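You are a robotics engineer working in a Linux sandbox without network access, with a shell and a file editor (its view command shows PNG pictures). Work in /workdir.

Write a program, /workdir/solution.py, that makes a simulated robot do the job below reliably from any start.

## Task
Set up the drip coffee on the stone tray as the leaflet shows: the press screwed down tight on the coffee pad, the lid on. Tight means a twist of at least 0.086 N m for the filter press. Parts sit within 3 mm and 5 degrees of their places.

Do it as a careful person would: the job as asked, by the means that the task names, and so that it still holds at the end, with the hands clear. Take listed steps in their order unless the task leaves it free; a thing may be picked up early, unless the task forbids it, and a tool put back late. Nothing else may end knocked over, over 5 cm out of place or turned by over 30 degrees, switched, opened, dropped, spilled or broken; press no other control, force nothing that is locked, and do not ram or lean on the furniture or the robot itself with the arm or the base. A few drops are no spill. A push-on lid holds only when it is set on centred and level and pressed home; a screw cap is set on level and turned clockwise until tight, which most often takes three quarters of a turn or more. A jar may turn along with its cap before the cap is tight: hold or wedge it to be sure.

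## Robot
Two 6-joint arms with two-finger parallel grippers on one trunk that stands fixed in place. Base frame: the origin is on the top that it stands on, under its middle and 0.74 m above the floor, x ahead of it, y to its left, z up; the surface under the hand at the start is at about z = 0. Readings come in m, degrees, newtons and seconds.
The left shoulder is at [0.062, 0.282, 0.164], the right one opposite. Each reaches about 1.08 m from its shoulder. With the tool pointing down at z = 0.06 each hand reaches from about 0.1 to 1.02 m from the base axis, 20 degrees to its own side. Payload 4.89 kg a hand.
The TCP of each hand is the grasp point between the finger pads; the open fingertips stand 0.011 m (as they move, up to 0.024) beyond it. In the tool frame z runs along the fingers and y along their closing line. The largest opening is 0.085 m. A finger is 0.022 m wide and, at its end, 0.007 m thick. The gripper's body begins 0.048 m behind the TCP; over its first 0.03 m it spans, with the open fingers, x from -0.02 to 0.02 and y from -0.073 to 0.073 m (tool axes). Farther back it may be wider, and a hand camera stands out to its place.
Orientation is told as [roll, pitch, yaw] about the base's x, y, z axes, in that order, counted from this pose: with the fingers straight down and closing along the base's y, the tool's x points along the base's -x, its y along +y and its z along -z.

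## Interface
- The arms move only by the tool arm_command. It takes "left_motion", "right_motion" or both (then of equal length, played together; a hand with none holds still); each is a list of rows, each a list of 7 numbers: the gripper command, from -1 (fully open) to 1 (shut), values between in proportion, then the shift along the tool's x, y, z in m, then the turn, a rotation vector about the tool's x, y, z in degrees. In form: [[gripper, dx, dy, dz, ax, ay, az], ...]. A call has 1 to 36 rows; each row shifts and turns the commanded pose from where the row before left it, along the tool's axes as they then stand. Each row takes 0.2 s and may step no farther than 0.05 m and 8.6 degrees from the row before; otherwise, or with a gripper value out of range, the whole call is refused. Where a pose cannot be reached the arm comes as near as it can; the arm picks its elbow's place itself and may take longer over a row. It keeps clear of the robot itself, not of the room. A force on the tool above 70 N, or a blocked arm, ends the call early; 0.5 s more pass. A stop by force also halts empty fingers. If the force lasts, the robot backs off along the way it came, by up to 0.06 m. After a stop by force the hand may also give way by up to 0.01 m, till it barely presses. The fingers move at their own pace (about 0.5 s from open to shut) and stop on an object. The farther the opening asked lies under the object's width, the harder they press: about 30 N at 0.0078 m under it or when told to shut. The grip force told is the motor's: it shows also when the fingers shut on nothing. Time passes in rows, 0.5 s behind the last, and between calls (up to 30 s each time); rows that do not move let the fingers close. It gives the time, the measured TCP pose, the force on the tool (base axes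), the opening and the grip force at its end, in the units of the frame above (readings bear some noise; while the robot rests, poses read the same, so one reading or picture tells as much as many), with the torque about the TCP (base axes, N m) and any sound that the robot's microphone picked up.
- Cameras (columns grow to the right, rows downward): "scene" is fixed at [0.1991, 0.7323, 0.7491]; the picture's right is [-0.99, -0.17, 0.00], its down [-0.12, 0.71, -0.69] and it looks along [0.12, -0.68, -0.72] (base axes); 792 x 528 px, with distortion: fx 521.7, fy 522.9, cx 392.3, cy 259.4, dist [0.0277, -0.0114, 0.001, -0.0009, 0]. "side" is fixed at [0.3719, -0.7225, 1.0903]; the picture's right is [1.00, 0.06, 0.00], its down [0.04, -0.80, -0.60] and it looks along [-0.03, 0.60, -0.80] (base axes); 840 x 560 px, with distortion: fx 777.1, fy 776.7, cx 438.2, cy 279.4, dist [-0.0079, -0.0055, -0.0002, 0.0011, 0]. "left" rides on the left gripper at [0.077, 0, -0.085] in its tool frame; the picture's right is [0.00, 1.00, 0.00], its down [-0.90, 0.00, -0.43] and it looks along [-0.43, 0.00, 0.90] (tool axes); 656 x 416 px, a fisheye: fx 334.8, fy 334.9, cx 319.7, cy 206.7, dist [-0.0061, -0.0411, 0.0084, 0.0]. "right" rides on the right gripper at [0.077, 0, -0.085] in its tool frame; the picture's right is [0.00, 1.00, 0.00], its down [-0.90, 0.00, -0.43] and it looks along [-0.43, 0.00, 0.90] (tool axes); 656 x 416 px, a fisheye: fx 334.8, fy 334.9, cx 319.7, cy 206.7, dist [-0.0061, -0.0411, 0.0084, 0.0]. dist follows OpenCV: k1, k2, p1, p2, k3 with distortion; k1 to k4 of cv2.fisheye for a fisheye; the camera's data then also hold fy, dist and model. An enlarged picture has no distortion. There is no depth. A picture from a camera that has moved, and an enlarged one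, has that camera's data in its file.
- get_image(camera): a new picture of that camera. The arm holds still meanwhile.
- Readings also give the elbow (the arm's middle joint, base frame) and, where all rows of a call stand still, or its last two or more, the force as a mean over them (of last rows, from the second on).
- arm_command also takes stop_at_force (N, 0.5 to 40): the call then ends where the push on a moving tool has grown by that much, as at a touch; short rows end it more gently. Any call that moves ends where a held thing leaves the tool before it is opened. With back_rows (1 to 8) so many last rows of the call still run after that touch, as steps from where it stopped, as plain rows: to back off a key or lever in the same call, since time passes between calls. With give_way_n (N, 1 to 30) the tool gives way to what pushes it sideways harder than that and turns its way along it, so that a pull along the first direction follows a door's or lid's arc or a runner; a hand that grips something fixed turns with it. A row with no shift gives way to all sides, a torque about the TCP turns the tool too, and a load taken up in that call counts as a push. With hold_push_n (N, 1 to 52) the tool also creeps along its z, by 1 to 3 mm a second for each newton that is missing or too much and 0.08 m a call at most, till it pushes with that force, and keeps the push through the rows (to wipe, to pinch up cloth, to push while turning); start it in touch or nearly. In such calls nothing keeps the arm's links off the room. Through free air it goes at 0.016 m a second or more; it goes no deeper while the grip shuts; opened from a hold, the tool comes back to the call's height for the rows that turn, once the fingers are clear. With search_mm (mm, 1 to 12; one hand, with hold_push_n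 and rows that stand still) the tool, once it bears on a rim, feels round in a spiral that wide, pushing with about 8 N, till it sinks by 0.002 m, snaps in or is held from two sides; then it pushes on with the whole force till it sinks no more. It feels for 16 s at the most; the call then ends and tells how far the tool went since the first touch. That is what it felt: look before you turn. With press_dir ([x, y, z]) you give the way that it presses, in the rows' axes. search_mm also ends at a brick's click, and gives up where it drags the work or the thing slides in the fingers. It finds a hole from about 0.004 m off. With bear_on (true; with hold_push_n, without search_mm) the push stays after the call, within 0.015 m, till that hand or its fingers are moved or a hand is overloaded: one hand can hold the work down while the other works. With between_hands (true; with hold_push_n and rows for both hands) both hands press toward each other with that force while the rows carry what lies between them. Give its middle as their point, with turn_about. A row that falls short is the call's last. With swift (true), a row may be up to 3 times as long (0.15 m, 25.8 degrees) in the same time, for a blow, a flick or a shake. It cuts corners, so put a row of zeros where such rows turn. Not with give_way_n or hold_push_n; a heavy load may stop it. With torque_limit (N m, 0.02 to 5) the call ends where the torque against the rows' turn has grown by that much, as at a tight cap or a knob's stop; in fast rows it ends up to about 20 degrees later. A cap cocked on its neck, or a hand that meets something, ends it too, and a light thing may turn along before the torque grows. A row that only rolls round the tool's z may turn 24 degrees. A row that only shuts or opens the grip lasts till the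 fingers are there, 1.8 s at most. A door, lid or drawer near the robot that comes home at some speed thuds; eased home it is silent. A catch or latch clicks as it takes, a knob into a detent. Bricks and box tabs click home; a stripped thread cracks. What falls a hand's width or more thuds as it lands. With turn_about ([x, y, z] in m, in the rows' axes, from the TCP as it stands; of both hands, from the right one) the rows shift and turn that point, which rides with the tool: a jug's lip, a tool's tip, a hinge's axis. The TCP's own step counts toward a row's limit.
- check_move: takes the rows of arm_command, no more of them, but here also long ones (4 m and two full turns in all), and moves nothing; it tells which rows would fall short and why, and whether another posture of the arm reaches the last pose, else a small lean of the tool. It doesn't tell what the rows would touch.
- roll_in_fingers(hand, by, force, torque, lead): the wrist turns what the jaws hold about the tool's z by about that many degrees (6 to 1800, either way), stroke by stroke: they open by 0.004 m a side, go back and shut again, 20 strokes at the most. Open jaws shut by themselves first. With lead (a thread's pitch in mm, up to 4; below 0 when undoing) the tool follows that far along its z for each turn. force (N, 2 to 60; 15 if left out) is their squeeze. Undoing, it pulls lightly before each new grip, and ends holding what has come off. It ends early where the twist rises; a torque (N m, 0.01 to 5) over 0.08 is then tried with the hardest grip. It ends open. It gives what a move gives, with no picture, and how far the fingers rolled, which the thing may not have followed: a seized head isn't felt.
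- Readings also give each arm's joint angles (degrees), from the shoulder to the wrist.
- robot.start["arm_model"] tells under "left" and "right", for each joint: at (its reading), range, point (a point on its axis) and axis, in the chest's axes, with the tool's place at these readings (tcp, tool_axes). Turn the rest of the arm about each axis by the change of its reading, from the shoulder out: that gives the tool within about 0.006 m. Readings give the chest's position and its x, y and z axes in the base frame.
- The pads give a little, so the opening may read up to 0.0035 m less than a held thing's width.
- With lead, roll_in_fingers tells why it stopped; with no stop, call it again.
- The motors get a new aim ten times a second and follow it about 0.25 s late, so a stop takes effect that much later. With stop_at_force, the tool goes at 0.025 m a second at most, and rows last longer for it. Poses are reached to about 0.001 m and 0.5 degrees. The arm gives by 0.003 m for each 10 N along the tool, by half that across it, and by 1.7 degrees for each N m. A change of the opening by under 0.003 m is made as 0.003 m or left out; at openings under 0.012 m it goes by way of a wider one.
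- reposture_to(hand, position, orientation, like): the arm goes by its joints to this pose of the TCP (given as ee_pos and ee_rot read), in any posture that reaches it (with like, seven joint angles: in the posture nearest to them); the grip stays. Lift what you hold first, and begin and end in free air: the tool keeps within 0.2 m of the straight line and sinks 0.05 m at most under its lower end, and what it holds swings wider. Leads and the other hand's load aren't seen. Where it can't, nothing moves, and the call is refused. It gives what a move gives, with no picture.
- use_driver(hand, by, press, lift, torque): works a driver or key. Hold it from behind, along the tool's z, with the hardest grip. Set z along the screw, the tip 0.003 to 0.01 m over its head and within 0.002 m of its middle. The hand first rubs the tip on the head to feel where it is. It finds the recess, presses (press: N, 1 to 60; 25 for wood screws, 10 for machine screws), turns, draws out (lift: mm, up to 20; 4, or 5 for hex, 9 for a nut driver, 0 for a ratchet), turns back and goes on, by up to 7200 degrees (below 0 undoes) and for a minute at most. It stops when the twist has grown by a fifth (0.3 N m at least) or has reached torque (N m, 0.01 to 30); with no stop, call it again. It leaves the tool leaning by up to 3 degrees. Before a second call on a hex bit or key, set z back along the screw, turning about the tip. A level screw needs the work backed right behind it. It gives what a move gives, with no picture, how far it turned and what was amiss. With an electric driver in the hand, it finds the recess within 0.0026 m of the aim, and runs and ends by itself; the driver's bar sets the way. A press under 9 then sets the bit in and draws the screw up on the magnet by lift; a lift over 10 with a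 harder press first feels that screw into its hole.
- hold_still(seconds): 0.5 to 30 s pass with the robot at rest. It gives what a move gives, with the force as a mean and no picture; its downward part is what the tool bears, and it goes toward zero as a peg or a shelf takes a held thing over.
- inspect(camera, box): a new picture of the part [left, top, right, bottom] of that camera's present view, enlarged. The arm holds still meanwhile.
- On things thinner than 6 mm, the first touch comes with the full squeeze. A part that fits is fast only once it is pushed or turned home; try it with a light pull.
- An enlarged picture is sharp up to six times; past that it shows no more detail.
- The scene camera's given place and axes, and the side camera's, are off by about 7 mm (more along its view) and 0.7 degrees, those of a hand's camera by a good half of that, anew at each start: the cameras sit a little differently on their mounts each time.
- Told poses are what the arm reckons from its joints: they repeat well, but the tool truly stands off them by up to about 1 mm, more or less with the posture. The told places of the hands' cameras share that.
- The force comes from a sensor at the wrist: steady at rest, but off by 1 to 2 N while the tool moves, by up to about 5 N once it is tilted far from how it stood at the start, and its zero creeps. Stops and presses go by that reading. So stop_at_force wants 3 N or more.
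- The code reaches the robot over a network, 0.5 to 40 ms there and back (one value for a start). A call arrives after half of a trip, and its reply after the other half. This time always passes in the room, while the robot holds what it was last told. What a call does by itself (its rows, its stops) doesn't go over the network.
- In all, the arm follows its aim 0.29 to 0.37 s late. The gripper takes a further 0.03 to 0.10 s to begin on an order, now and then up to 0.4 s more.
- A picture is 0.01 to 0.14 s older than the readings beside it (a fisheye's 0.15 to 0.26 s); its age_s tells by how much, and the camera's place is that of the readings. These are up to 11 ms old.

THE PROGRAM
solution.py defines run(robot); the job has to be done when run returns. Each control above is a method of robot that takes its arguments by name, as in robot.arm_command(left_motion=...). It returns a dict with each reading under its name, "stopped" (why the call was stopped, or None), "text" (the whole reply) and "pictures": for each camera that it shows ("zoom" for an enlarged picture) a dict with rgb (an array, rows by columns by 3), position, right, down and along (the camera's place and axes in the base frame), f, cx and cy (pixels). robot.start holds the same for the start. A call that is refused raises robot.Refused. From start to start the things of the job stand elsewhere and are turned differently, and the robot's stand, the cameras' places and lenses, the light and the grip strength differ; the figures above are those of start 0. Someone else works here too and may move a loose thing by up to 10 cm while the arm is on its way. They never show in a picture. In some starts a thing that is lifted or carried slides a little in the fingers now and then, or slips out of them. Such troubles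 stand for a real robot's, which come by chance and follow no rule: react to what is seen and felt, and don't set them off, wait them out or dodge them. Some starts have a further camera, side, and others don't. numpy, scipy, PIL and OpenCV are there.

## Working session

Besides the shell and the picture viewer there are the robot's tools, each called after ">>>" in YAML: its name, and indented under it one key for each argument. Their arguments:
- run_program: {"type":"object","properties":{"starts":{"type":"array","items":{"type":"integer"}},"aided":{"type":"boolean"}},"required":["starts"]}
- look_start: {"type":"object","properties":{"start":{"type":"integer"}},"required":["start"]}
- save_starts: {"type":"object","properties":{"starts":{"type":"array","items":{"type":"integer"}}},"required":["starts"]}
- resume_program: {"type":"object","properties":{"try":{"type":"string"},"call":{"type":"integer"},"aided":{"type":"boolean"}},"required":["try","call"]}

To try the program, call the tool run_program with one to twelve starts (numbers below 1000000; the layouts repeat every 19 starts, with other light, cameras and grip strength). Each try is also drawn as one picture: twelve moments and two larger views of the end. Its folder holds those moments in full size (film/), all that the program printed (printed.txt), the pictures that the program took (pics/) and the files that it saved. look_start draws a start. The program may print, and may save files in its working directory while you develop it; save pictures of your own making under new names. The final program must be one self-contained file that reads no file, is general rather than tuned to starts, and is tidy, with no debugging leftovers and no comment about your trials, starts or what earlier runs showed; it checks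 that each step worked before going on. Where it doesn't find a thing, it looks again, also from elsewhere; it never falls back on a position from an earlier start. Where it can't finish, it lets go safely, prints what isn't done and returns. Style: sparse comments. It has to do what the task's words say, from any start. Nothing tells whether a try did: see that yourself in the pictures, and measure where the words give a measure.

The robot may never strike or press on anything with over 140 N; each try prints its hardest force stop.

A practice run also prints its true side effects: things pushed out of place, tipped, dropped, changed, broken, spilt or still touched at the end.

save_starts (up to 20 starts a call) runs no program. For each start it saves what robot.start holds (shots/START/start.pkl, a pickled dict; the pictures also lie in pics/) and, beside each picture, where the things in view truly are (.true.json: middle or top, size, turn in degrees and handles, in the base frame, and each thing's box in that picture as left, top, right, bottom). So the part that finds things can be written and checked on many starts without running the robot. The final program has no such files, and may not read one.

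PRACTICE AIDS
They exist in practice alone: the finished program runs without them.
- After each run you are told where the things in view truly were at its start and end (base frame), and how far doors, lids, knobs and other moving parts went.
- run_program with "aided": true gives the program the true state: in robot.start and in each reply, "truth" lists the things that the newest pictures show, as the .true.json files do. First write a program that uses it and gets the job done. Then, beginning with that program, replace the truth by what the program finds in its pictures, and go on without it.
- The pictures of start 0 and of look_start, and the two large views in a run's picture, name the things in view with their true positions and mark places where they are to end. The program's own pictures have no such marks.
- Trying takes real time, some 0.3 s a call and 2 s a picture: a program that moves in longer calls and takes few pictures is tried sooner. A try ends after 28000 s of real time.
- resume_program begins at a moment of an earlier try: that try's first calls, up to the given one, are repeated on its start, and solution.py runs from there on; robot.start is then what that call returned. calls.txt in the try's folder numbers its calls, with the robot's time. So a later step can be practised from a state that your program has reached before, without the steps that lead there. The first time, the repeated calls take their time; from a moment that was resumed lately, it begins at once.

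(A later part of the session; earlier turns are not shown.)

```bash
cd /workdir && cat dev/p4_job.py
```

```text
# ---------------------------------------------------------------- the job

VANTAGES = [(0.3, 0.32, -90), (0.38, 0.36, 0), (0.38, 0.06, 0), (0.3, 0.06, -90)]
RING_VIEWS = [(-110, 0, 0.215), (-60, 28, 0.25), (-30, 0, 0.3), (40, 0, 0.215), (60, 28, 0.25), (110, 0, 0.215),
              (0, 25, 0.3), (150, 0, 0.25), (0, -15, 0.3), (-150, 0, 0.25), (75, 0, 0.3), (-75, 0, 0.3)]
SEEN = 0.22  # least share of a part's edges for it to count as seen
TIGHT = 0.2  # N m
SCREWED_DOWN = 25.5 * MM  # the press's foot above the chamber's, at most


def base_of(part):
    """The part that this one is centred on."""
    return STACK[min(STACK.index(part) - 1, STACK.index(CHAMBER))]


def grasp_on(part, side=1, lean=0):
    """The tool's pose in the part's frame, before any turn about the part's axis."""
    reach, height = part.pinch
    tips = shift(0, side * reach, height) @ DOWN @ turn(x=side * part.roll) @ turn(y=lean)
    return tips @ shift(z=-fingertip(part.jaws[2]))


def yaws_for(part):
    return (0, 180) if len(part.dark) else range(0, 360, 15)


def straight_on(hand, point):
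    """The tool's yaw above this point with the last joint in the middle of its range."""
    x, y = (point[:2] - SHOULDER[:2] * [1, SIDE[hand]])
    return np.degrees(np.arctan2(y, x) + SIDE[hand] * np.arcsin(min(1, ASIDE / np.hypot(x, y))))


class Job:
    def __init__(self, robot):
        self.rig, self.room = Rig(robot), Room()
        self.planner = Planner(self.rig, self.room)
        self.places = self.room.places
        self.stacked = [TRAY]
        self.hand = 'left'
        self.view = None
        self.tight = False

    # -------- looking

    def overlook(self, hand, vantages, height=0.45):
        views = []
        for x, y, yaw in vantages:
            if self.planner.work_at(hand, looking_at((x, y, 0), yaw, CAMERA_SLANT, height)):
                self.hand = hand
                views.append(self.rig.picture(hand))
        return views

    def survey(self, attempt):
        """Views of the whole table, from a little elsewhere with each attempt."""
        dx, dy, turned = [(0, 0, 0), (-0.09, 0.07, 25), (0.04, -0.08, -30)][attempt % 3]
        views = []
        for hand in (self.hand, OTHER[self.hand]):
            side = SIDE[hand]
            views += self.overlook(hand, [(x + dx, 0.05 + side * (y + dy), side * (yaw + turned))
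                                          for x, y, yaw in VANTAGES])
        return views

    def spot_parts(self, views, parts):
        """Notes where the views show those parts; returns the ones found."""
        def is_free(spot):
            return self.room.could_stand(spot) and all(
                apart(spot, at) > other.radius + 0.015 for other, at in self.places.items() if other not in parts)

        found = find_parts(views, parts, is_free) if views else {}
        for part, pose in found.items():
            turned = squared_up(views, pose) if part is TRAY else None
            self.places[part] = pose if turned is None else turned
        return found

    def get_bearings(self):
        for hand in SIDE:
            self.rig.go(hand, raised(self.rig.aim[hand], 0.38), 1)
        views = []
        for attempt in range(3):
            views += self.survey(attempt)
            self.room.leaflet = find_leaflet(views) if views else None
            if self.room.leaflet is not None and TRAY in self.spot_parts(views, STACK):
                break
        else:
            raise Trouble('the tray or the leaflet was not found')
        first = self.hand
        self.calibrate(first)
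        ring_at = self.places[TRAY]
        self.calibrate(OTHER[first])
        if apart(ring_at, self.places[TRAY]) < 0.003:
            self.rig.offset[self.hand] = shift(*(ring_at - self.places[TRAY])[:3, 3])
            self.rig.aim[self.hand] = self.rig.pose(self.hand)
            self.places[TRAY] = ring_at
        self.spot_parts(views, STACK[1:])

    def calibrate(self, hand):
        """Finds how the hand's camera really sits by looking at the tray's ring from all round."""
        for _ in range(4):
            tray, sightings = self.places[TRAY], []
            centre = apply(tray, [0, 0, TRAY.height])
            for yaw, pitch, distance in RING_VIEWS:
                pose = looking_at(centre, straight_on(hand, centre) + yaw, pitch, distance, 22)
                if len(sightings) < 6 and self.planner.work_at(hand, pose):
                    self.hand = hand
                    view = self.rig.picture(hand, apply(tray, outline(TRAY, 0.02)))
                    seen, share = locate(view, TRAY, tray, 0.025, 0.012, 2)
                    if share < 0.7:
                        self.search(TRAY)
                        break
                    sightings.append((view, seen))
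            if len(sightings) >= 4:
                mount, centre, miss = mount_from(sightings)
                if miss < 1.5 * MM:
                    self.rig.mount[hand][:] = mount
                    self.places[TRAY] = upright(*centre, 0, yaw_of(tray))
                    return
        raise Trouble(f'the {hand} camera could not be checked against the tray')

    def search(self, part):
        """Looks for a part that is not where it was: first round that place, then all over the table."""
        loose = [other for other in STACK if other not in self.stacked or other is part]
        if part in self.places:
            x, y = self.places[part][:2, 3]
            ahead = straight_on(self.hand, self.places[part][:3, 3])
            near = [(x + 0.05, y, ahead), (x - 0.04, y + 0.06, ahead + 70), (x - 0.04, y - 0.06, ahead - 70)]
            views = self.overlook(self.hand, near, 0.4)
            nearby = [other for other in loose if apart(self.places.get(other, shift(x, y)), shift(x, y)) < 0.2]
            if part in self.spot_parts(views, nearby):
                return
        for attempt in range(1, 4):
            if part in self.spot_parts(self.survey(attempt), loose):
                return
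        raise Lost(f'the {part.name} was not found')

    def look(self, hand, part, guess, span=0.012, lift=0.002, tilt=2):
        """The part's pose from a close picture, or None if it isn't seen near the guess."""
        self.view = self.rig.picture(hand, apply(guess, outline(part, span + 0.003)))
        return self.measure(part, guess, span, lift, tilt)

    def measure(self, part, guess, span=0.012, lift=0.004, tilt=4):
        pose, share = locate(self.view, part, guess, span, lift, tilt)
        if share < SEEN:
            return None
        shows_yaw = part is CHAMBER or part is PRESS and self.rig.opening(self.hand) > 0.012
        turned = turned_to_match(self.view, part, pose) if shows_yaw else None
        return pose if turned is None else turned

    def look_down(self, hand, part, slant=25):
        """Goes above a part of the stack and measures it anew."""
        top = apply(self.places[part], [0, 0, part.height])
        top[2] = max(top[2], self.stack_top())
        yaw = yaw_of(self.rig.aim[hand] @ DOWN) if self.rig.aim[hand][2, 3] < 0.45 else straight_on(hand, top)
        for turned in (0, 45, -45, 90, -90, 135, -135):
            if self.planner.bring(hand, looking_at(top, yaw + turned, 0, 0.17, slant)):
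                pose = self.look(hand, part, self.places[part], 0.012, 0.004, 4)
                if pose is not None:
                    self.places[part] = levelled(part, pose)
                    return self.places[part]
        return None

    def stack_top(self):
        return max(part.seat + part.height for part in self.stacked)

    def check_tray(self):
        """Measures from above how the tray is turned."""
        x, y = self.places[TRAY][:2, 3]
        for hand, turned in product((self.hand, OTHER[self.hand]), (0, 60, -60)):
            views = self.overlook(hand, [(x, y, straight_on(hand, np.array([x, y])) + turned)], 0.5)
            pose = squared_up(views, self.places[TRAY])
            if pose is not None:
                self.places[TRAY] = pose
                return
        raise Trouble("the tray's edges were not seen")

    # -------- picking and placing

    def target(self, part):
        """Where the part belongs: on the one below it, drawn a little toward the tray's axis."""
        base, tray = self.places[base_of(part)], self.places[TRAY]
        nudge = (tray - base)[:2, 3] / 2 if base_of(part) is not CHAMBER else np.zeros(2)
        nudge *= min(1, 0.6 * MM / (np.linalg.norm(nudge) + 1e-9))
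        return upright(*(base[:2, 3] + nudge), base[2, 3] + part.seat - base_of(part).seat, yaw_of(tray))

    def over(self, part, target, held):
        """The tool's poses for setting a part down: aside for a look, above the target, and down."""
        down = target @ inverse(held)
        above = shift(z=max(self.stack_top() - target[2, 3], 0) + 0.012) @ down
        aside = shift(*(0.7 * (target[:3, 3] - apply(down, CAMERA_AT))[:2]), 0.008) @ above
        if part is PAD:
            tips = apply(down, [[x, 0, fingertip(part.jaws[2])] for x in (0.011, -0.011)])
            down = shift(z=max(0, self.stack_top() + 1.5 * MM - tips[:, 2].min())) @ down
        return raised(aside, above[2, 3]), raised(above, down[2, 3] + 0.015), down

    def placings(self, hand, part, held, target):
        """The turns about the target's axis with which the hand can set the part down, best first."""
        options = []
        for yaw in yaws_for(part) if part is CHAMBER else range(0, 360, 20):
            aside, above, down = self.over(part, target @ turn(z=yaw), held)
            gap = min(self.planner.clearance(hand, down, part.jaws[3], without=[part, *self.stacked[1:]]),
                      *(self.planner.clearance(hand, pose, part.jaws[2], (part, held), [part, *self.stacked])
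                        for pose in (aside, above)))
            if gap > 0:
                options.append((self.planner.effort(hand, down) - 300 * min(gap, 0.02), yaw))
        return [yaw for _, yaw in sorted(options)]

    def grasps(self, part):
        """The ways to take the part, best first, as hand, pose above it and pose on it."""
        options, place = [], self.places[part]
        for leans in ((0,), (12, -12), (25, -25)):
            for hand, side, lean in product(SIDE, (1, -1) if part.pinch[0] else (1,), leans):
                grasp = grasp_on(part, side, lean)
                cost = abs(lean) / 4 + (hand != self.hand)
                cost += 0 if self.placings(hand, part, inverse(grasp), self.target(part)) else 30
                for yaw in yaws_for(part):
                    on = place @ turn(z=yaw) @ grasp
                    above = raised(shift(z=part.height - part.pinch[1] + 0.04) @ on, CRUISE + 0.03)
                    without = [part, *self.stacked[1:]] if apart(place, self.places[TRAY]) < 0.015 else [part]
                    gap = min(self.planner.clearance(hand, pose, part.jaws[0], without=without)
                              for pose in (on, blend(on, above, 0.4), above))
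                    if gap > 0:
                        options.append((cost + self.planner.effort(hand, above) - 400 * min(gap, 0.015),
                                        hand, above, on))
            options.sort(key=lambda option: option[0])
            if len(options) > 3 and options[3][0] < 0:
                break
        return [option[1:] for option in options]

    def approach(self, part):
        """Brings a hand above the part and makes sure that the part is there."""
        looked_from = None
        for _ in range(6):
            if part not in self.places:
                self.search(part)
            for hand, above, on in self.grasps(part)[:40]:
                if self.planner.work_at(hand, above, on):
                    break
            else:
                raise Trouble(f'no hand can get at the {part.name}')
            self.hand = hand
            self.rig.grip(hand, part.jaws[0])
            if looked_from is not None and strides(line(looked_from, above), 0.015, 20) < 1:
                return hand, above, on
            pose = self.look(hand, part, self.places[part], 0.016)
            if pose is None:
                self.search(part)
            else:
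                self.places[part] = levelled(part, pose)
            looked_from = None if pose is None else above
        raise Trouble(f'the {part.name} was not seen from close by')

    def pick_up(self, part):
        rig = self.rig
        hand, above, on = self.approach(part)
        grasp = inverse(self.places[part]) @ on
        if rig.feel(hand, on) and rig.pose(hand)[2, 3] > on[2, 3] + 1.5 * MM:
            raise Trouble(f'the fingers met something on their way to the {part.name}')
        pose = self.look(hand, part, self.places[part], 0.006)
        if pose is None or apart(levelled(part, pose), self.places[part]) > 0.005:
            raise Trouble(f'the {part.name} is not between the fingers')
        self.places[part] = shift(*(levelled(part, pose) - self.places[part])[:2, 3]) @ self.places[part]
        rig.go(hand, self.places[part] @ grasp, 0.1)
        if abs(rig.grip(hand, part.jaws[1]) - part.jaws[2]) > min(0.004, 0.8 * part.jaws[2]):
            raise Trouble(f'the fingers did not close on the {part.name}')
        self.planner.load[hand] = part, inverse(rig.pose(hand)) @ self.places[part]
        lift = max(CRUISE, self.places[part][2, 3] + 0.05) - self.places[part][2, 3] + 0.005
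        if rig.feel(hand, shift(z=0.02) @ rig.aim[hand], 10):
            raise Trouble(f'the {part.name} did not come free')
        rig.go(hand, shift(z=lift - 0.02) @ rig.aim[hand], 0.3)
        self.check_load(hand)
        del self.places[part]
        return hand

    def check_load(self, hand):
        """Measures how the part sits in the fingers."""
        part, held = self.planner.load[hand]
        pose = self.look(hand, part, self.rig.pose(hand) @ held, 0.012, 0.006, 6)
        if pose is None:
            raise Slipped(f'the {part.name} is no longer seen in the {hand} hand')
        self.planner.load[hand] = part, inverse(self.rig.pose(hand)) @ pose
        return self.planner.load[hand][1]

    def set_down(self, hand, target=None):
        """Puts the load on the stack, or else on the given target."""
        rig, planner = self.rig, self.planner
        part, held = planner.load[hand]
        on_stack = target is None
        target = self.target(part) if on_stack else target
        for yaw in self.placings(hand, part, held, target):
            if planner.work_at(hand, *self.over(part, target @ turn(z=yaw), held)):
                break
        else:
            return False
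        if on_stack:
            base = base_of(part)
            pose = self.look(hand, base, self.places[base])
            if pose is None:
                raise Trouble(f'the {base.name} is not where it was')
            self.places[base] = levelled(base, pose)
            if base in (BOWL, GLASS, PLATE) and self.fault(base) > 0.9:
                self.stacked.remove(base)
                raise Trouble(f'the {base.name} has shifted')
            target = self.target(part)
        target = target @ turn(z=yaw)
        for _ in range(4):
            above = self.over(part, target, held)[1]
            rig.go(hand, above, 0.3)
            held = self.check_load(hand)
            _, better, down = self.over(part, target, held)
            if strides(line(above, better), 0.003, 3) > 1:
                continue
            rig.go(hand, better, 0.1)
            rig.feel(hand, shift(z=-MM) @ down, 3, 0.013)
            if rig.pose(hand)[2, 3] < down[2, 3] + (7 if part is PRESS else 2.5) * MM:
                break
        else:
            raise Trouble(f'the {part.name} does not go down into its place')
        self.places[part], planner.load[hand] = target, None
        rig.grip(hand, part.jaws[3])
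        rig.go(hand, shift(z=part.height - part.pinch[1] + 0.03) @ rig.aim[hand], 0.25)
        return True

    def put_aside(self, hand):
        """Sets the load on a free spot of the table that both hands can reach."""
        spots = product(np.arange(0.22, 0.5, 0.03), np.arange(-0.3, 0.31, 0.03))
        room = {spot: self.room.gap(np.array([[*spot, 0.01, 0]])) for spot in spots}
        for spot in sorted(room, key=lambda spot: abs(spot[1]) / 10 - min(room[spot], 0.11))[:8]:
            if self.set_down(hand, upright(*spot)):
                return
        raise Trouble('there is no free spot on the table')

    def fault(self, part):
        """How far the part is from its place, as a share of what the task allows."""
        pose, target = self.places[part], self.target(part)
        faults = [apart(pose, target) / 0.003, abs(pose[2, 3] - target[2, 3]) / 0.003, tilt_of(pose) / 5]
        if part is CHAMBER:
            faults.append(abs(wrap(yaw_of(pose) - yaw_of(target), 180)) / 5)
        return max(faults)

    def recover(self):
        """Empties the hands without dropping anything, and lifts them."""
        for hand in SIDE:
            if self.planner.load[hand] is None and self.rig.aim[hand][2, 2] < -0.5:
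                self.rig.grip(hand, min(OPEN, self.rig.opening(hand) + 0.012))
            self.rig.feel(hand, raised(self.rig.aim[hand], 0.25), 15)
            if self.planner.load[hand]:
                self.put_aside(hand)

    def add(self, part, strict):
        if part is CHAMBER:
            self.check_tray()
        hand = self.pick_up(part)
        if not self.set_down(hand):
            return self.put_aside(hand)
        self.stacked.append(part)
        pose = self.look_down(hand, part, 5 if part in (PAD, PRESS) else 25)
        if pose is None or self.fault(part) > (0.65 if strict and part not in (PAD, PRESS, LID) else 0.95):
            self.stacked.remove(part)
            raise Trouble(f'the {part.name} did not come to rest in its place')

    def build(self):
        """Takes the steps in the leaflet's order, repeating those that fail."""
        tries = Counter()
        while LID not in self.stacked:
            part = STACK[len(self.stacked)]
            step = 'screwing' if part is LID and not self.tight else part.name
            tries[step] += 1
            if tries[step] > 7:
                raise Trouble(f'the {step} failed too often')
            try:
                if step == 'screwing':
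                    self.screw_press()
                else:
                    self.add(part, tries[step] < 4)
            except Lost:
                raise
            except Trouble as trouble:
                print(trouble)
                if isinstance(trouble, Slipped):
                    self.note_fall()
                self.recover()

    def note_fall(self):
        for hand, load in self.planner.load.items():
            if load:
                self.places[load[0]] = upright(*(self.rig.pose(hand) @ load[1])[:2, 3])
                self.planner.load[hand] = None

    # -------- screwing

    def holds(self):
        """Ways to hold the chamber from the side, best first, with the turning hand's lowest yaw."""
        options, yaws = [], np.arange(-180, 180, 15)
        inside = [PLATE, CHAMBER, PAD, PRESS]
        for holder in SIDE:
            turner = OTHER[holder]
            tools = [upright(*self.places[PRESS][:3, 3], yaw) @ grasp_on(PRESS) for yaw in yaws]
            alone = [self.planner.clearance(turner, tool, 0.034, without=inside) for tool in tools]
            sweep = [arm_balls(turner, tool, 0.034)[8:] if gap > 0 else None for tool, gap in zip(tools, alone)]
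            for end, aside, dip, camera in product((0, 180), range(-27, 28, 9), (0, 8, 16), (1, -1)):
                hold = (self.places[CHAMBER] @ shift(z=0.04) @ turn(z=end + aside) @ DOWN
                        @ turn(y=camera * (90 - dip)) @ shift(z=-0.007))
                gap = min(self.planner.clearance(holder, hold @ shift(z=-back), OPEN, without=inside)
                          for back in (0, 0.07))
                if gap > 0:
                    balls = arm_balls(holder, hold, 0.06)
                    gaps = [-1 if arm is None else min(free, ball_gap(balls, arm)) for arm, free in zip(sweep, alone)]
                    windows = [np.roll(gaps, -i)[:13].min() for i in range(len(yaws))]
                    gap = min(gap, max(windows))
                    if gap > 0:
                        options.append((abs(aside) / 20 - 400 * min(gap, 0.02), holder, hold, yaws[np.argmax(windows)]))
        return [option[1:] for option in sorted(options, key=lambda option: option[0])]

    def screw_press(self):
        """One hand holds the chamber, which would otherwise turn along, and the other turns the press."""
        rig = self.rig
        self.look_down(self.hand, CHAMBER, 5)
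        for holder, hold, low in self.holds():
            if self.planner.work_at(holder, hold @ shift(z=-0.07), hold):
                break
        else:
            raise Trouble('no hand can hold the chamber')
        self.hand = OTHER[holder]
        rig.grip(holder, OPEN)
        try:
            if rig.feel(holder, hold):
                raise Trouble('the fingers met something on their way to the chamber')
            if abs(rig.grip(holder, CHAMBER.jaws[1]) - CHAMBER.jaws[2]) > 0.004:
                raise Trouble('the fingers did not close on the chamber')
            self.straighten(holder)
            self.turn_press(self.hand, low)
            self.straighten(holder)
            self.tight = (self.places[PRESS] - self.places[CHAMBER])[2, 3] < SCREWED_DOWN
        finally:
            rig.grip(holder, OPEN)
            rig.go(holder, rig.aim[holder] @ shift(z=-0.07), 0.25)
        self.planner.park(holder)

    def straighten(self, holder):
        """Measures the chamber and the press with the free hand, and lets the holding hand set the chamber right."""
        for attempt in range(4):
            chamber = self.look_down(self.hand, CHAMBER, 5)
            press = None if chamber is None else self.measure(PRESS, upright(*chamber[:2, 3], PRESS.seat - MM))
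            if press is None:
                raise Trouble('the press was not seen in the chamber')
            self.places[PRESS] = levelled(PRESS, press)
            if self.fault(CHAMBER) < 0.35 or attempt == 3:
                return
            target = self.target(CHAMBER)
            yaw = wrap(yaw_of(target) - yaw_of(chamber), 180)
            mend = upright(*target[:2, 3], 0, yaw) @ shift(*-chamber[:2, 3])
            self.rig.send(holder, spaced(line(self.rig.aim[holder], mend @ self.rig.aim[holder]), MM, 1), True)

    def turn_press(self, hand, low):
        """Turns the press by half turns, with the tool's yaw between low + 180 and low, until it is tight."""
        rig, press = self.rig, self.places[PRESS]
        left = (yaw_of(press) - low) % 180
        on = upright(*press[:3, 3], low + left) @ grasp_on(PRESS)
        if not self.planner.bring(hand, shift(z=0.045) @ on, on):
            raise Trouble('no hand can get at the press')
        try:
            rig.grip(hand, 0.034)
            rig.feel(hand, on)
            for _ in range(14):
                zero = rig.read(hand, 'torque')[2]
                if abs(rig.grip(hand, 0) - PRESS.jaws[2]) > 0.003:
                    raise Trouble("the fingers did not close on the press's wing")
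                rig.send(hand, [rig.aim[hand] @ shift(z=MM)], True)
                while left > 1:
                    turned, snug = rig.roll(hand, left, 12, torque_limit=TIGHT)
                    left -= turned
                    for _ in range(3 * snug):
                        left -= rig.roll(hand, 4, 2)[0]
                        rig.rest()
                        if rig.read(hand, 'torque')[2] - zero > TIGHT:
                            return
                rig.grip(hand, 0.034)
                rig.send(hand, [rig.aim[hand] @ shift(z=-MM)], True)
                left -= rig.roll(hand, -180, 23)[0]
            raise Trouble('the press turns without getting tight')
        finally:
            rig.grip(hand, 0.034)
            rig.go(hand, shift(z=0.06) @ rig.aim[hand], 0.25)

    def withdraw(self):
        for hand in SIDE:
            with suppress(Trouble):
                self.planner.park(hand)


def run(robot):
    job = Job(robot)
    try:
        job.get_bearings()
        job.build()
        print('the drip coffee is set up')
    except Trouble as trouble:
        print(f'{trouble}; not done:', ', '.join(part.name for part in STACK if part not in job.stacked))
    job.withdraw()
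```

```bash
cd /workdir && cat dev/debug.py; cat dev/build.sh dev/lg.sh
```

```text
# ================= dev only =================
import sys, pickle as _pk, time as _time, traceback as _tb, warnings as _w
np.set_printoptions(precision=4,suppress=True,linewidth=200)
_NAMES=dict(zip(STACK,['stone tray','warming bowl','coffee glass','filter plate','filter chamber','coffee pad','filter press','filter lid']))
_S=dict(truth={},t=0,n=0,log=None,rec=[],pic=0,states={})
def _log(*a):
    print(f"[{_S['n']:3d} {_S['t']:6.1f}]",*a,file=_S['log'],flush=True)
def _p(P): return 'None' if P is None else '(%.1f %.1f %.1f y%.1f t%.1f)'%(*(P[:3,3]*1000),yaw_of(P),tilt_of(P))
def _true(part):
    t=_S['truth'].get(_NAMES[part])
    return '' if not t else 'true(%.0f %.0f %.0f y%.0f t%s)'%(t['centre'][0]*1000,t['centre'][1]*1000,t['foot_top_z'][0]*1000,t['yaw'],t.get('tilt'))
class _Robot:
    def __init__(s,r): s._r=r; s.start=r.start; s.Refused=r.Refused
    def __getattr__(s,n):
        f=getattr(s._r,n)
        def g(**k):
            _S['n']+=1; o=f(**k); _S['t']=o.get('time_s',_S['t'])
            for t in o.get('truth') or []:
                old=_S['truth'].get(t['name']); _S['truth'][t['name']]=t; job=_S.get('job')
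                if old and job and not any(l and _NAMES[l[0]]==t['name'] for l in job.planner.load.values()) and (np.abs(np.subtract(old['centre'],t['centre'])).max()>0.0005 or old.get('tilt')!=t.get('tilt')):
                    _log('   MOVED',n,t['name'],[round(1000*x) for x in old['centre']],'->',[round(1000*x) for x in t['centre']],'t',t.get('tilt'),'y',t.get('yaw'))
            if n in('get_image','inspect'): _S['pic']=_S['n']
            if o.get('stopped'): _log('   STOP',o['stopped'].split(';')[0].replace('stopped in ','').replace('the force on the tool changed by as much as was asked','touch')[:90],[(len(k[h+'_motion']),o[h+'_ee_pos'][2],o[h+'_wrist_force']) for h in SIDE if h+'_motion' in k])
            if n=='check_move' and 'fall short' in o['text']: _log('   check:',o['text'][:200].replace('\n',' '))
            for w in('click','crack','thud','snap'):
                if w in o.get('text',''): _log('   SOUND',[l for l in o['text'].split('\n') if w in l])
            if n=='hold_still' and sys._getframe(2).f_code.co_name=='turn_press': _log('   rest',[(o[h+'_torque'][2],o[h+'_wrist_force']) for h in SIDE])
            return o
        return g
def _dump(v): return dict(pic=v.pic,tool=v.tool,mount=v.mount.copy(),seat=v.seat,lens={k:x for k,x in v.lens.items() if k!='rgb'})
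_pic=Rig.picture
def _picture(s,h,pts=None):
    v=_pic(s,h,pts); v.pic=_S['pic']; _S['view']=v; return v
Rig.picture=_picture
_meas=Job.measure
def _measd(s,part,guess,*a,**k):
    _S['shares']=[]; t0=_time.process_time(); r=_meas(s,part,guess,*a,**k); hand=s.hand
    who=sys._getframe(1).f_code.co_name; who=sys._getframe(2).f_code.co_name if who=='look' else who
    _S['rec'].append(dict(kind=who,part=part.name,view=_dump(_S['view']),guess=guess,pose=r,truth=dict(_S['truth']),opening=s.rig.opening(hand),args=a))
    _log(f"look {who}",hand[0],part.name,_p(r),_S['shares'],_true(part)); return r
Job.measure=_measd
def _state(s):
    r=s.rig
    _S['states'][_S['n']]=dict(offset={h:m.copy() for h,m in r.offset.items()},mount={h:m.copy() for h,m in r.mount.items()},seat=r.seat,jaws=dict(r.jaws),lens={h:{k:(x[...,:0] if k=='rgb' else x) for k,x in l.items()} for h,l in r.lens.items()},
        places={p.name:m.copy() for p,m in s.places.items()},stacked=[p.name for p in s.stacked],hand=s.hand,leaflet=s.room.leaflet,tight=s.tight)
    _pk.dump(_S['states'],open('states.pkl','wb')); _pk.dump(_S['rec'],open('rec.pkl','wb'))
def _mark(name):
    f=getattr(Job,name)
    def g(s,*a): _S['job']=s; _state(s); _log('====',name,a[0].name if a else ''); return f(s,*a)
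    setattr(Job,name,g)
_mark('add'); _mark('screw_press')
_loc=locate
def locate(*a,**k):
    r=_loc(*a,**k); _S.setdefault('shares',[]).append(round(float(r[1]),2)); return r
_mf=mount_from
def mount_from(s):
    r=_mf(s); _log('mount',step_between(np.eye(4),r[0]),r[1],'miss %.2f'%(r[2]*1000),len(s),_true(TRAY)); return r
_sp=Job.spot_parts
def _spot(s,views,parts):
    r=_sp(s,views,parts); _S['rec'].append(dict(kind='survey',views=[_dump(v) for v in views],parts=[p.name for p in parts],truth=dict(_S['truth']),leaflet=s.room.leaflet))
    _log('spot',len(views),'views; leaflet',_p(s.room.leaflet))
    for p in parts: _log('    ',p.name,_p(s.places[p]) if p in r else None,_true(p))
    return r
Job.spot_parts=_spot
def _trace(cls,name,fmt=lambda s,a,r:''):
    f=getattr(cls,name)
    def g(s,*a,**k):
        t0=_time.process_time()
        try: r=f(s,*a,**k)
        except Trouble as e: _log(name,'TROUBLE',e); raise
        m=fmt(s,a,r)
        dt=_time.process_time()-t0
        if m is not None: _log(name,m,'cpu%.1f'%dt if dt>3 else '')
        return r
    setattr(cls,name,g)
_trace(Job,'fault',lambda s,a,r:f'{a[0].name} {r:.2f} target {_p(s.target(a[0]))}')
_trace(Job,'grasps',lambda s,a,r:f'{a[0].name} {len(r)} '+(f'{r[0][0]} {_p(r[0][2]@DOWN)}' if r else ''))
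_trace(Job,'holds',lambda s,a,r:f'{len(r)} '+(f'{r[0][0]} z={r[0][1][:3,2]} x={r[0][1][:3,0]} low {r[0][2]}' if r else ''))
_trace(Job,'check_tray',lambda s,a,r:_p(s.places[TRAY])+_true(TRAY))
for _n in('search','recover','put_aside','screw_press','turn_press'): _trace(Job,_n)
for _n in('pick_up','set_down'): _trace(Job,_n,lambda s,a,r:None)
_trace(Planner,'bring',lambda s,a,r:None if r else f'no way {a[0]} {_p(a[1]@DOWN)}')
_trace(Rig,'grip',lambda s,a,r:f'{a[0][0]} {a[1]:.4f} -> {r:.4f} F{s.read(a[0],"grip_force")} f{s.read(a[0],"wrist_force")}' if a[1]<r-0.002 else None)
_run=run
def run(robot):
    _S['log']=open('log.txt','w')
    for t in robot.start.get('truth') or []: _S['truth'][t['name']]=t
    try: _run(_Robot(robot))
    except Exception: _log(_tb.format_exc()); print(_tb.format_exc()[-900:])
    _log('end cpu',_time.process_time()); _pk.dump(_S['rec'],open('rec.pkl','wb'))
#!/bin/sh
# build.sh [dev]
cd /workdir/dev
python3 - "$@" <<'P'
import sys
parts=[open(f).read().strip('\n') for f in ('p1_geom.py','p0_parts.py','p3_vision.py','p2_rig.py','p4_job.py')]
s='\n\n\n'.join(parts)+'\n'
for extra in sys.argv[1:]: s+=open(extra+'.py').read()
open('../solution.py','w').write(s); compile(s,'s','exec'); print(len(s.split('\n')),'lines')
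P
#!/bin/sh
# lg.sh run [pattern-to-keep]
for d in /workdir/runs/$1*; do echo "## $(basename $d)"; grep -E "${2:-.}" $d/log.txt | sed 's/np.float64//g' | cut -c1-${W:-150}; done
```

>>> run_program:
  starts: [20,21,23,24,26,28]
  aided: true

```text
start 20: the program ran to its end; ended at 556 s after 401 calls; force stops 0; side effects: none; picture: runs/016_start20/film.png
truly, at the start (base frame, m): stone tray middle [0.285, 0.03, 0.01], turned -90.0 degrees; warming bowl middle [0.332, 0.283, 0.025], turned 47.0 degrees; coffee glass middle [0.328, -0.161, 0.043], turned -36.0 degrees; filter plate middle [0.056, 0.171, 0.009], turned 104.0 degrees; filter chamber middle [0.232, -0.304, 0.029], turned -9.0 degrees; coffee pad middle [0.172, 0.186, 0.007], turned 52.0 degrees; filter lid middle [0.14, 0.029, 0.019], turned -135.0 degrees; filter press middle [0.405, 0.013, 0.023], turned 90.0 degrees; leaflet middle [0.589, 0.066, 0.133], turned -88.0 degrees
truly, at the end (base frame, m): stone tray middle [0.285, 0.03, 0.01], turned -90.0 degrees; warming bowl middle [0.285, 0.03, 0.039], turned 17.0 degrees; coffee glass middle [0.285, 0.029, 0.068], turned -26.0 degrees; filter plate middle [0.285, 0.031, 0.112], turned 113.0 degrees; filter chamber middle [0.285, 0.03, 0.134], turned 90.0 degrees; coffee pad middle [0.285, 0.03, 0.122], turned 43.0 degrees; filter lid middle [0.285, 0.03, 0.175], turned -145.0 degrees; filter press middle [0.285, 0.03, 0.152], turned 103.0 degrees
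the drip coffee is set up

start 21: the program ran to its end; ended at 541 s after 394 calls; force stops 0; side effects: none; picture: runs/016_start21/film.png
truly, at the start (base frame, m): stone tray middle [0.247, 0.211, 0.01], turned 104.0 degrees; warming bowl middle [0.423, 0.323, 0.025], turned -97.0 degrees; coffee glass middle [0.273, -0.034, 0.043], turned -45.0 degrees; filter plate middle [0.234, 0.415, 0.009], turned 167.0 degrees; filter chamber middle [0.4, -0.206, 0.029], turned 104.0 degrees; coffee pad middle [0.453, 0.197, 0.007], turned -114.0 degrees; filter lid middle [0.444, 0.102, 0.019], turned 157.0 degrees; filter press middle [0.367, -0.112, 0.023], turned -172.0 degrees; leaflet middle [0.624, 0.13, 0.133], turned -90.0 degrees
truly, at the end (base frame, m): stone tray middle [0.247, 0.211, 0.01], turned 104.0 degrees; warming bowl middle [0.247, 0.211, 0.039], turned -113.0 degrees; coffee glass middle [0.248, 0.211, 0.068], turned -24.0 degrees; filter plate middle [0.247, 0.212, 0.112], turned 170.0 degrees; filter chamber middle [0.247, 0.212, 0.134], turned 106.0 degrees; coffee pad middle [0.247, 0.211, 0.122], turned -90.0 degrees; filter lid middle [0.444, 0.102, 0.019], turned 157.0 degrees; filter press middle [0.247, 0.212, 0.152], turned -137.0 degrees; leaflet middle [0.624, 0.13, 0.133], turned -90.0 degrees
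the right arm has no clear way back
the right arm has no clear way back
the right arm has no clear way back
the right arm has no clear way back
the right arm has no clear way back
the right arm has no clear way back
the right arm has no clear way back
the right arm has no clear way back
the lid failed too often; not done: lid

start 23: the program ran to its end; ended at 525 s after 387 calls; force stops 0; side effects: none; picture: runs/016_start23/film.png
truly, at the start (base frame, m): stone tray middle [0.216, 0.09, 0.01], turned 96.0 degrees; warming bowl middle [0.442, 0.228, 0.025], turned -80.0 degrees; coffee glass middle [0.25, -0.195, 0.043], turned -110.0 degrees; filter plate middle [0.289, 0.357, 0.009], turned -92.0 degrees; filter chamber middle [0.475, -0.357, 0.029], turned -6.0 degrees; coffee pad middle [0.379, -0.142, 0.007], turned -75.0 degrees; filter lid middle [0.174, -0.312, 0.019], turned 131.0 degrees; filter press middle [0.068, -0.121, 0.023], turned 147.0 degrees; leaflet middle [0.635, -0.019, 0.133], turned -85.0 degrees
truly, at the end (base frame, m): stone tray middle [0.216, 0.09, 0.01], turned 96.0 degrees; warming bowl middle [0.216, 0.091, 0.039], turned -123.0 degrees; coffee glass middle [0.217, 0.091, 0.068], turned -94.0 degrees; filter plate middle [0.217, 0.09, 0.112], turned -138.0 degrees; filter chamber middle [0.217, 0.09, 0.134], turned 96.0 degrees; coffee pad middle [0.217, 0.091, 0.122], turned -43.0 degrees; filter lid middle [0.174, -0.312, 0.019], turned 131.0 degrees; filter press middle [0.217, 0.09, 0.152], turned 131.0 degrees
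the right arm has no clear way back
the right arm has no clear way back
the right arm has no clear way back
the right arm has no clear way back
the right arm has no clear way back
the right arm has no clear way back
the right arm has no clear way back
the right arm has no clear way back
the lid failed too often; not done: lid

start 24: the program ran to its end; ended at 552 s after 408 calls; force stops 0; side effects: none; picture: runs/016_start24/film.png
truly, at the start (base frame, m): stone tray middle [0.079, 0.156, 0.01], turned -8.0 degrees; warming bowl middle [0.262, 0.298, 0.025], turned -100.0 degrees; coffee glass middle [0.104, -0.001, 0.043], turned 94.0 degrees; filter plate middle [0.264, 0.086, 0.009], turned 154.0 degrees; filter chamber middle [0.066, -0.138, 0.029], turned -20.0 degrees; coffee pad middle [0.369, -0.025, 0.007], turned 39.0 degrees; filter lid middle [0.223, -0.19, 0.019], turned 72.0 degrees; filter press middle [0.192, -0.031, 0.023], turned -75.0 degrees; leaflet middle [0.542, 0.111, 0.133], turned -93.0 degrees
truly, at the end (base frame, m): stone tray middle [0.079, 0.156, 0.01], turned -8.0 degrees; warming bowl middle [0.078, 0.156, 0.039], turned 153.0 degrees; coffee glass middle [0.079, 0.157, 0.068], turned 105.0 degrees; filter plate middle [0.079, 0.157, 0.112], turned 128.0 degrees; filter chamber middle [0.079, 0.157, 0.134], turned -8.0 degrees; filter lid middle [0.079, 0.158, 0.175], turned 163.0 degrees; filter press middle [0.079, 0.157, 0.152], turned -54.0 degrees
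the drip coffee is set up

start 26: the program ran to its end; ended at 560 s after 403 calls; force stops 0; side effects: none; picture: runs/016_start26/film.png
truly, at the start (base frame, m): stone tray middle [0.263, 0.246, 0.01], turned 164.0 degrees; warming bowl middle [0.446, 0.411, 0.025], turned 180.0 degrees; coffee glass middle [0.214, -0.099, 0.043], turned 104.0 degrees; filter plate middle [0.246, 0.554, 0.009], turned -138.0 degrees; filter chamber middle [0.343, -0.145, 0.029], turned -143.0 degrees; coffee pad middle [0.289, 0.43, 0.007], turned 177.0 degrees; filter lid middle [0.526, -0.076, 0.019], turned 50.0 degrees; filter press middle [0.254, 0.081, 0.023], turned 155.0 degrees; leaflet middle [0.627, 0.271, 0.133], turned -91.0 degrees
truly, at the end (base frame, m): stone tray middle [0.263, 0.246, 0.01], turned 164.0 degrees; warming bowl middle [0.263, 0.247, 0.039], turned -176.0 degrees; coffee glass middle [0.264, 0.246, 0.068], turned 147.0 degrees; filter plate middle [0.264, 0.246, 0.112], turned 167.0 degrees; filter chamber middle [0.265, 0.247, 0.134], turned 166.0 degrees; coffee pad middle [0.265, 0.247, 0.122], turned 180.0 degrees; filter lid middle [0.265, 0.247, 0.175], turned 74.0 degrees; filter press middle [0.265, 0.247, 0.152], turned 164.0 degrees
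the drip coffee is set up

start 28: the program ran to its end; ended at 544 s after 399 calls; force stops 0; side effects: none; picture: runs/016_start28/film.png
truly, at the start (base frame, m): stone tray middle [0.27, 0.117, 0.01], turned 163.0 degrees; warming bowl middle [0.305, 0.307, 0.025], turned 168.0 degrees; coffee glass middle [0.243, -0.176, 0.043], turned 53.0 degrees; filter plate middle [0.26, 0.436, 0.009], turned -167.0 degrees; filter chamber middle [0.095, -0.046, 0.029], turned 83.0 degrees; coffee pad middle [0.154, 0.272, 0.007], turned -71.0 degrees; filter lid middle [0.226, -0.033, 0.019], turned 89.0 degrees; filter press middle [0.087, -0.181, 0.023], turned -163.0 degrees; leaflet middle [0.536, 0.178, 0.133], turned -88.0 degrees
truly, at the end (base frame, m): stone tray middle [0.27, 0.117, 0.01], turned 163.0 degrees; warming bowl middle [0.269, 0.117, 0.039], turned 151.0 degrees; coffee glass middle [0.269, 0.116, 0.068], turned 75.0 degrees; filter plate middle [0.27, 0.117, 0.112], turned 176.0 degrees; filter chamber middle [0.269, 0.117, 0.134], turned 163.0 degrees; coffee pad middle [0.269, 0.117, 0.122], turned -91.0 degrees; filter lid middle [0.269, 0.117, 0.175], turned 112.0 degrees; filter press middle [0.269, 0.117, 0.152], turned -179.0 degrees
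the drip coffee is set up
```

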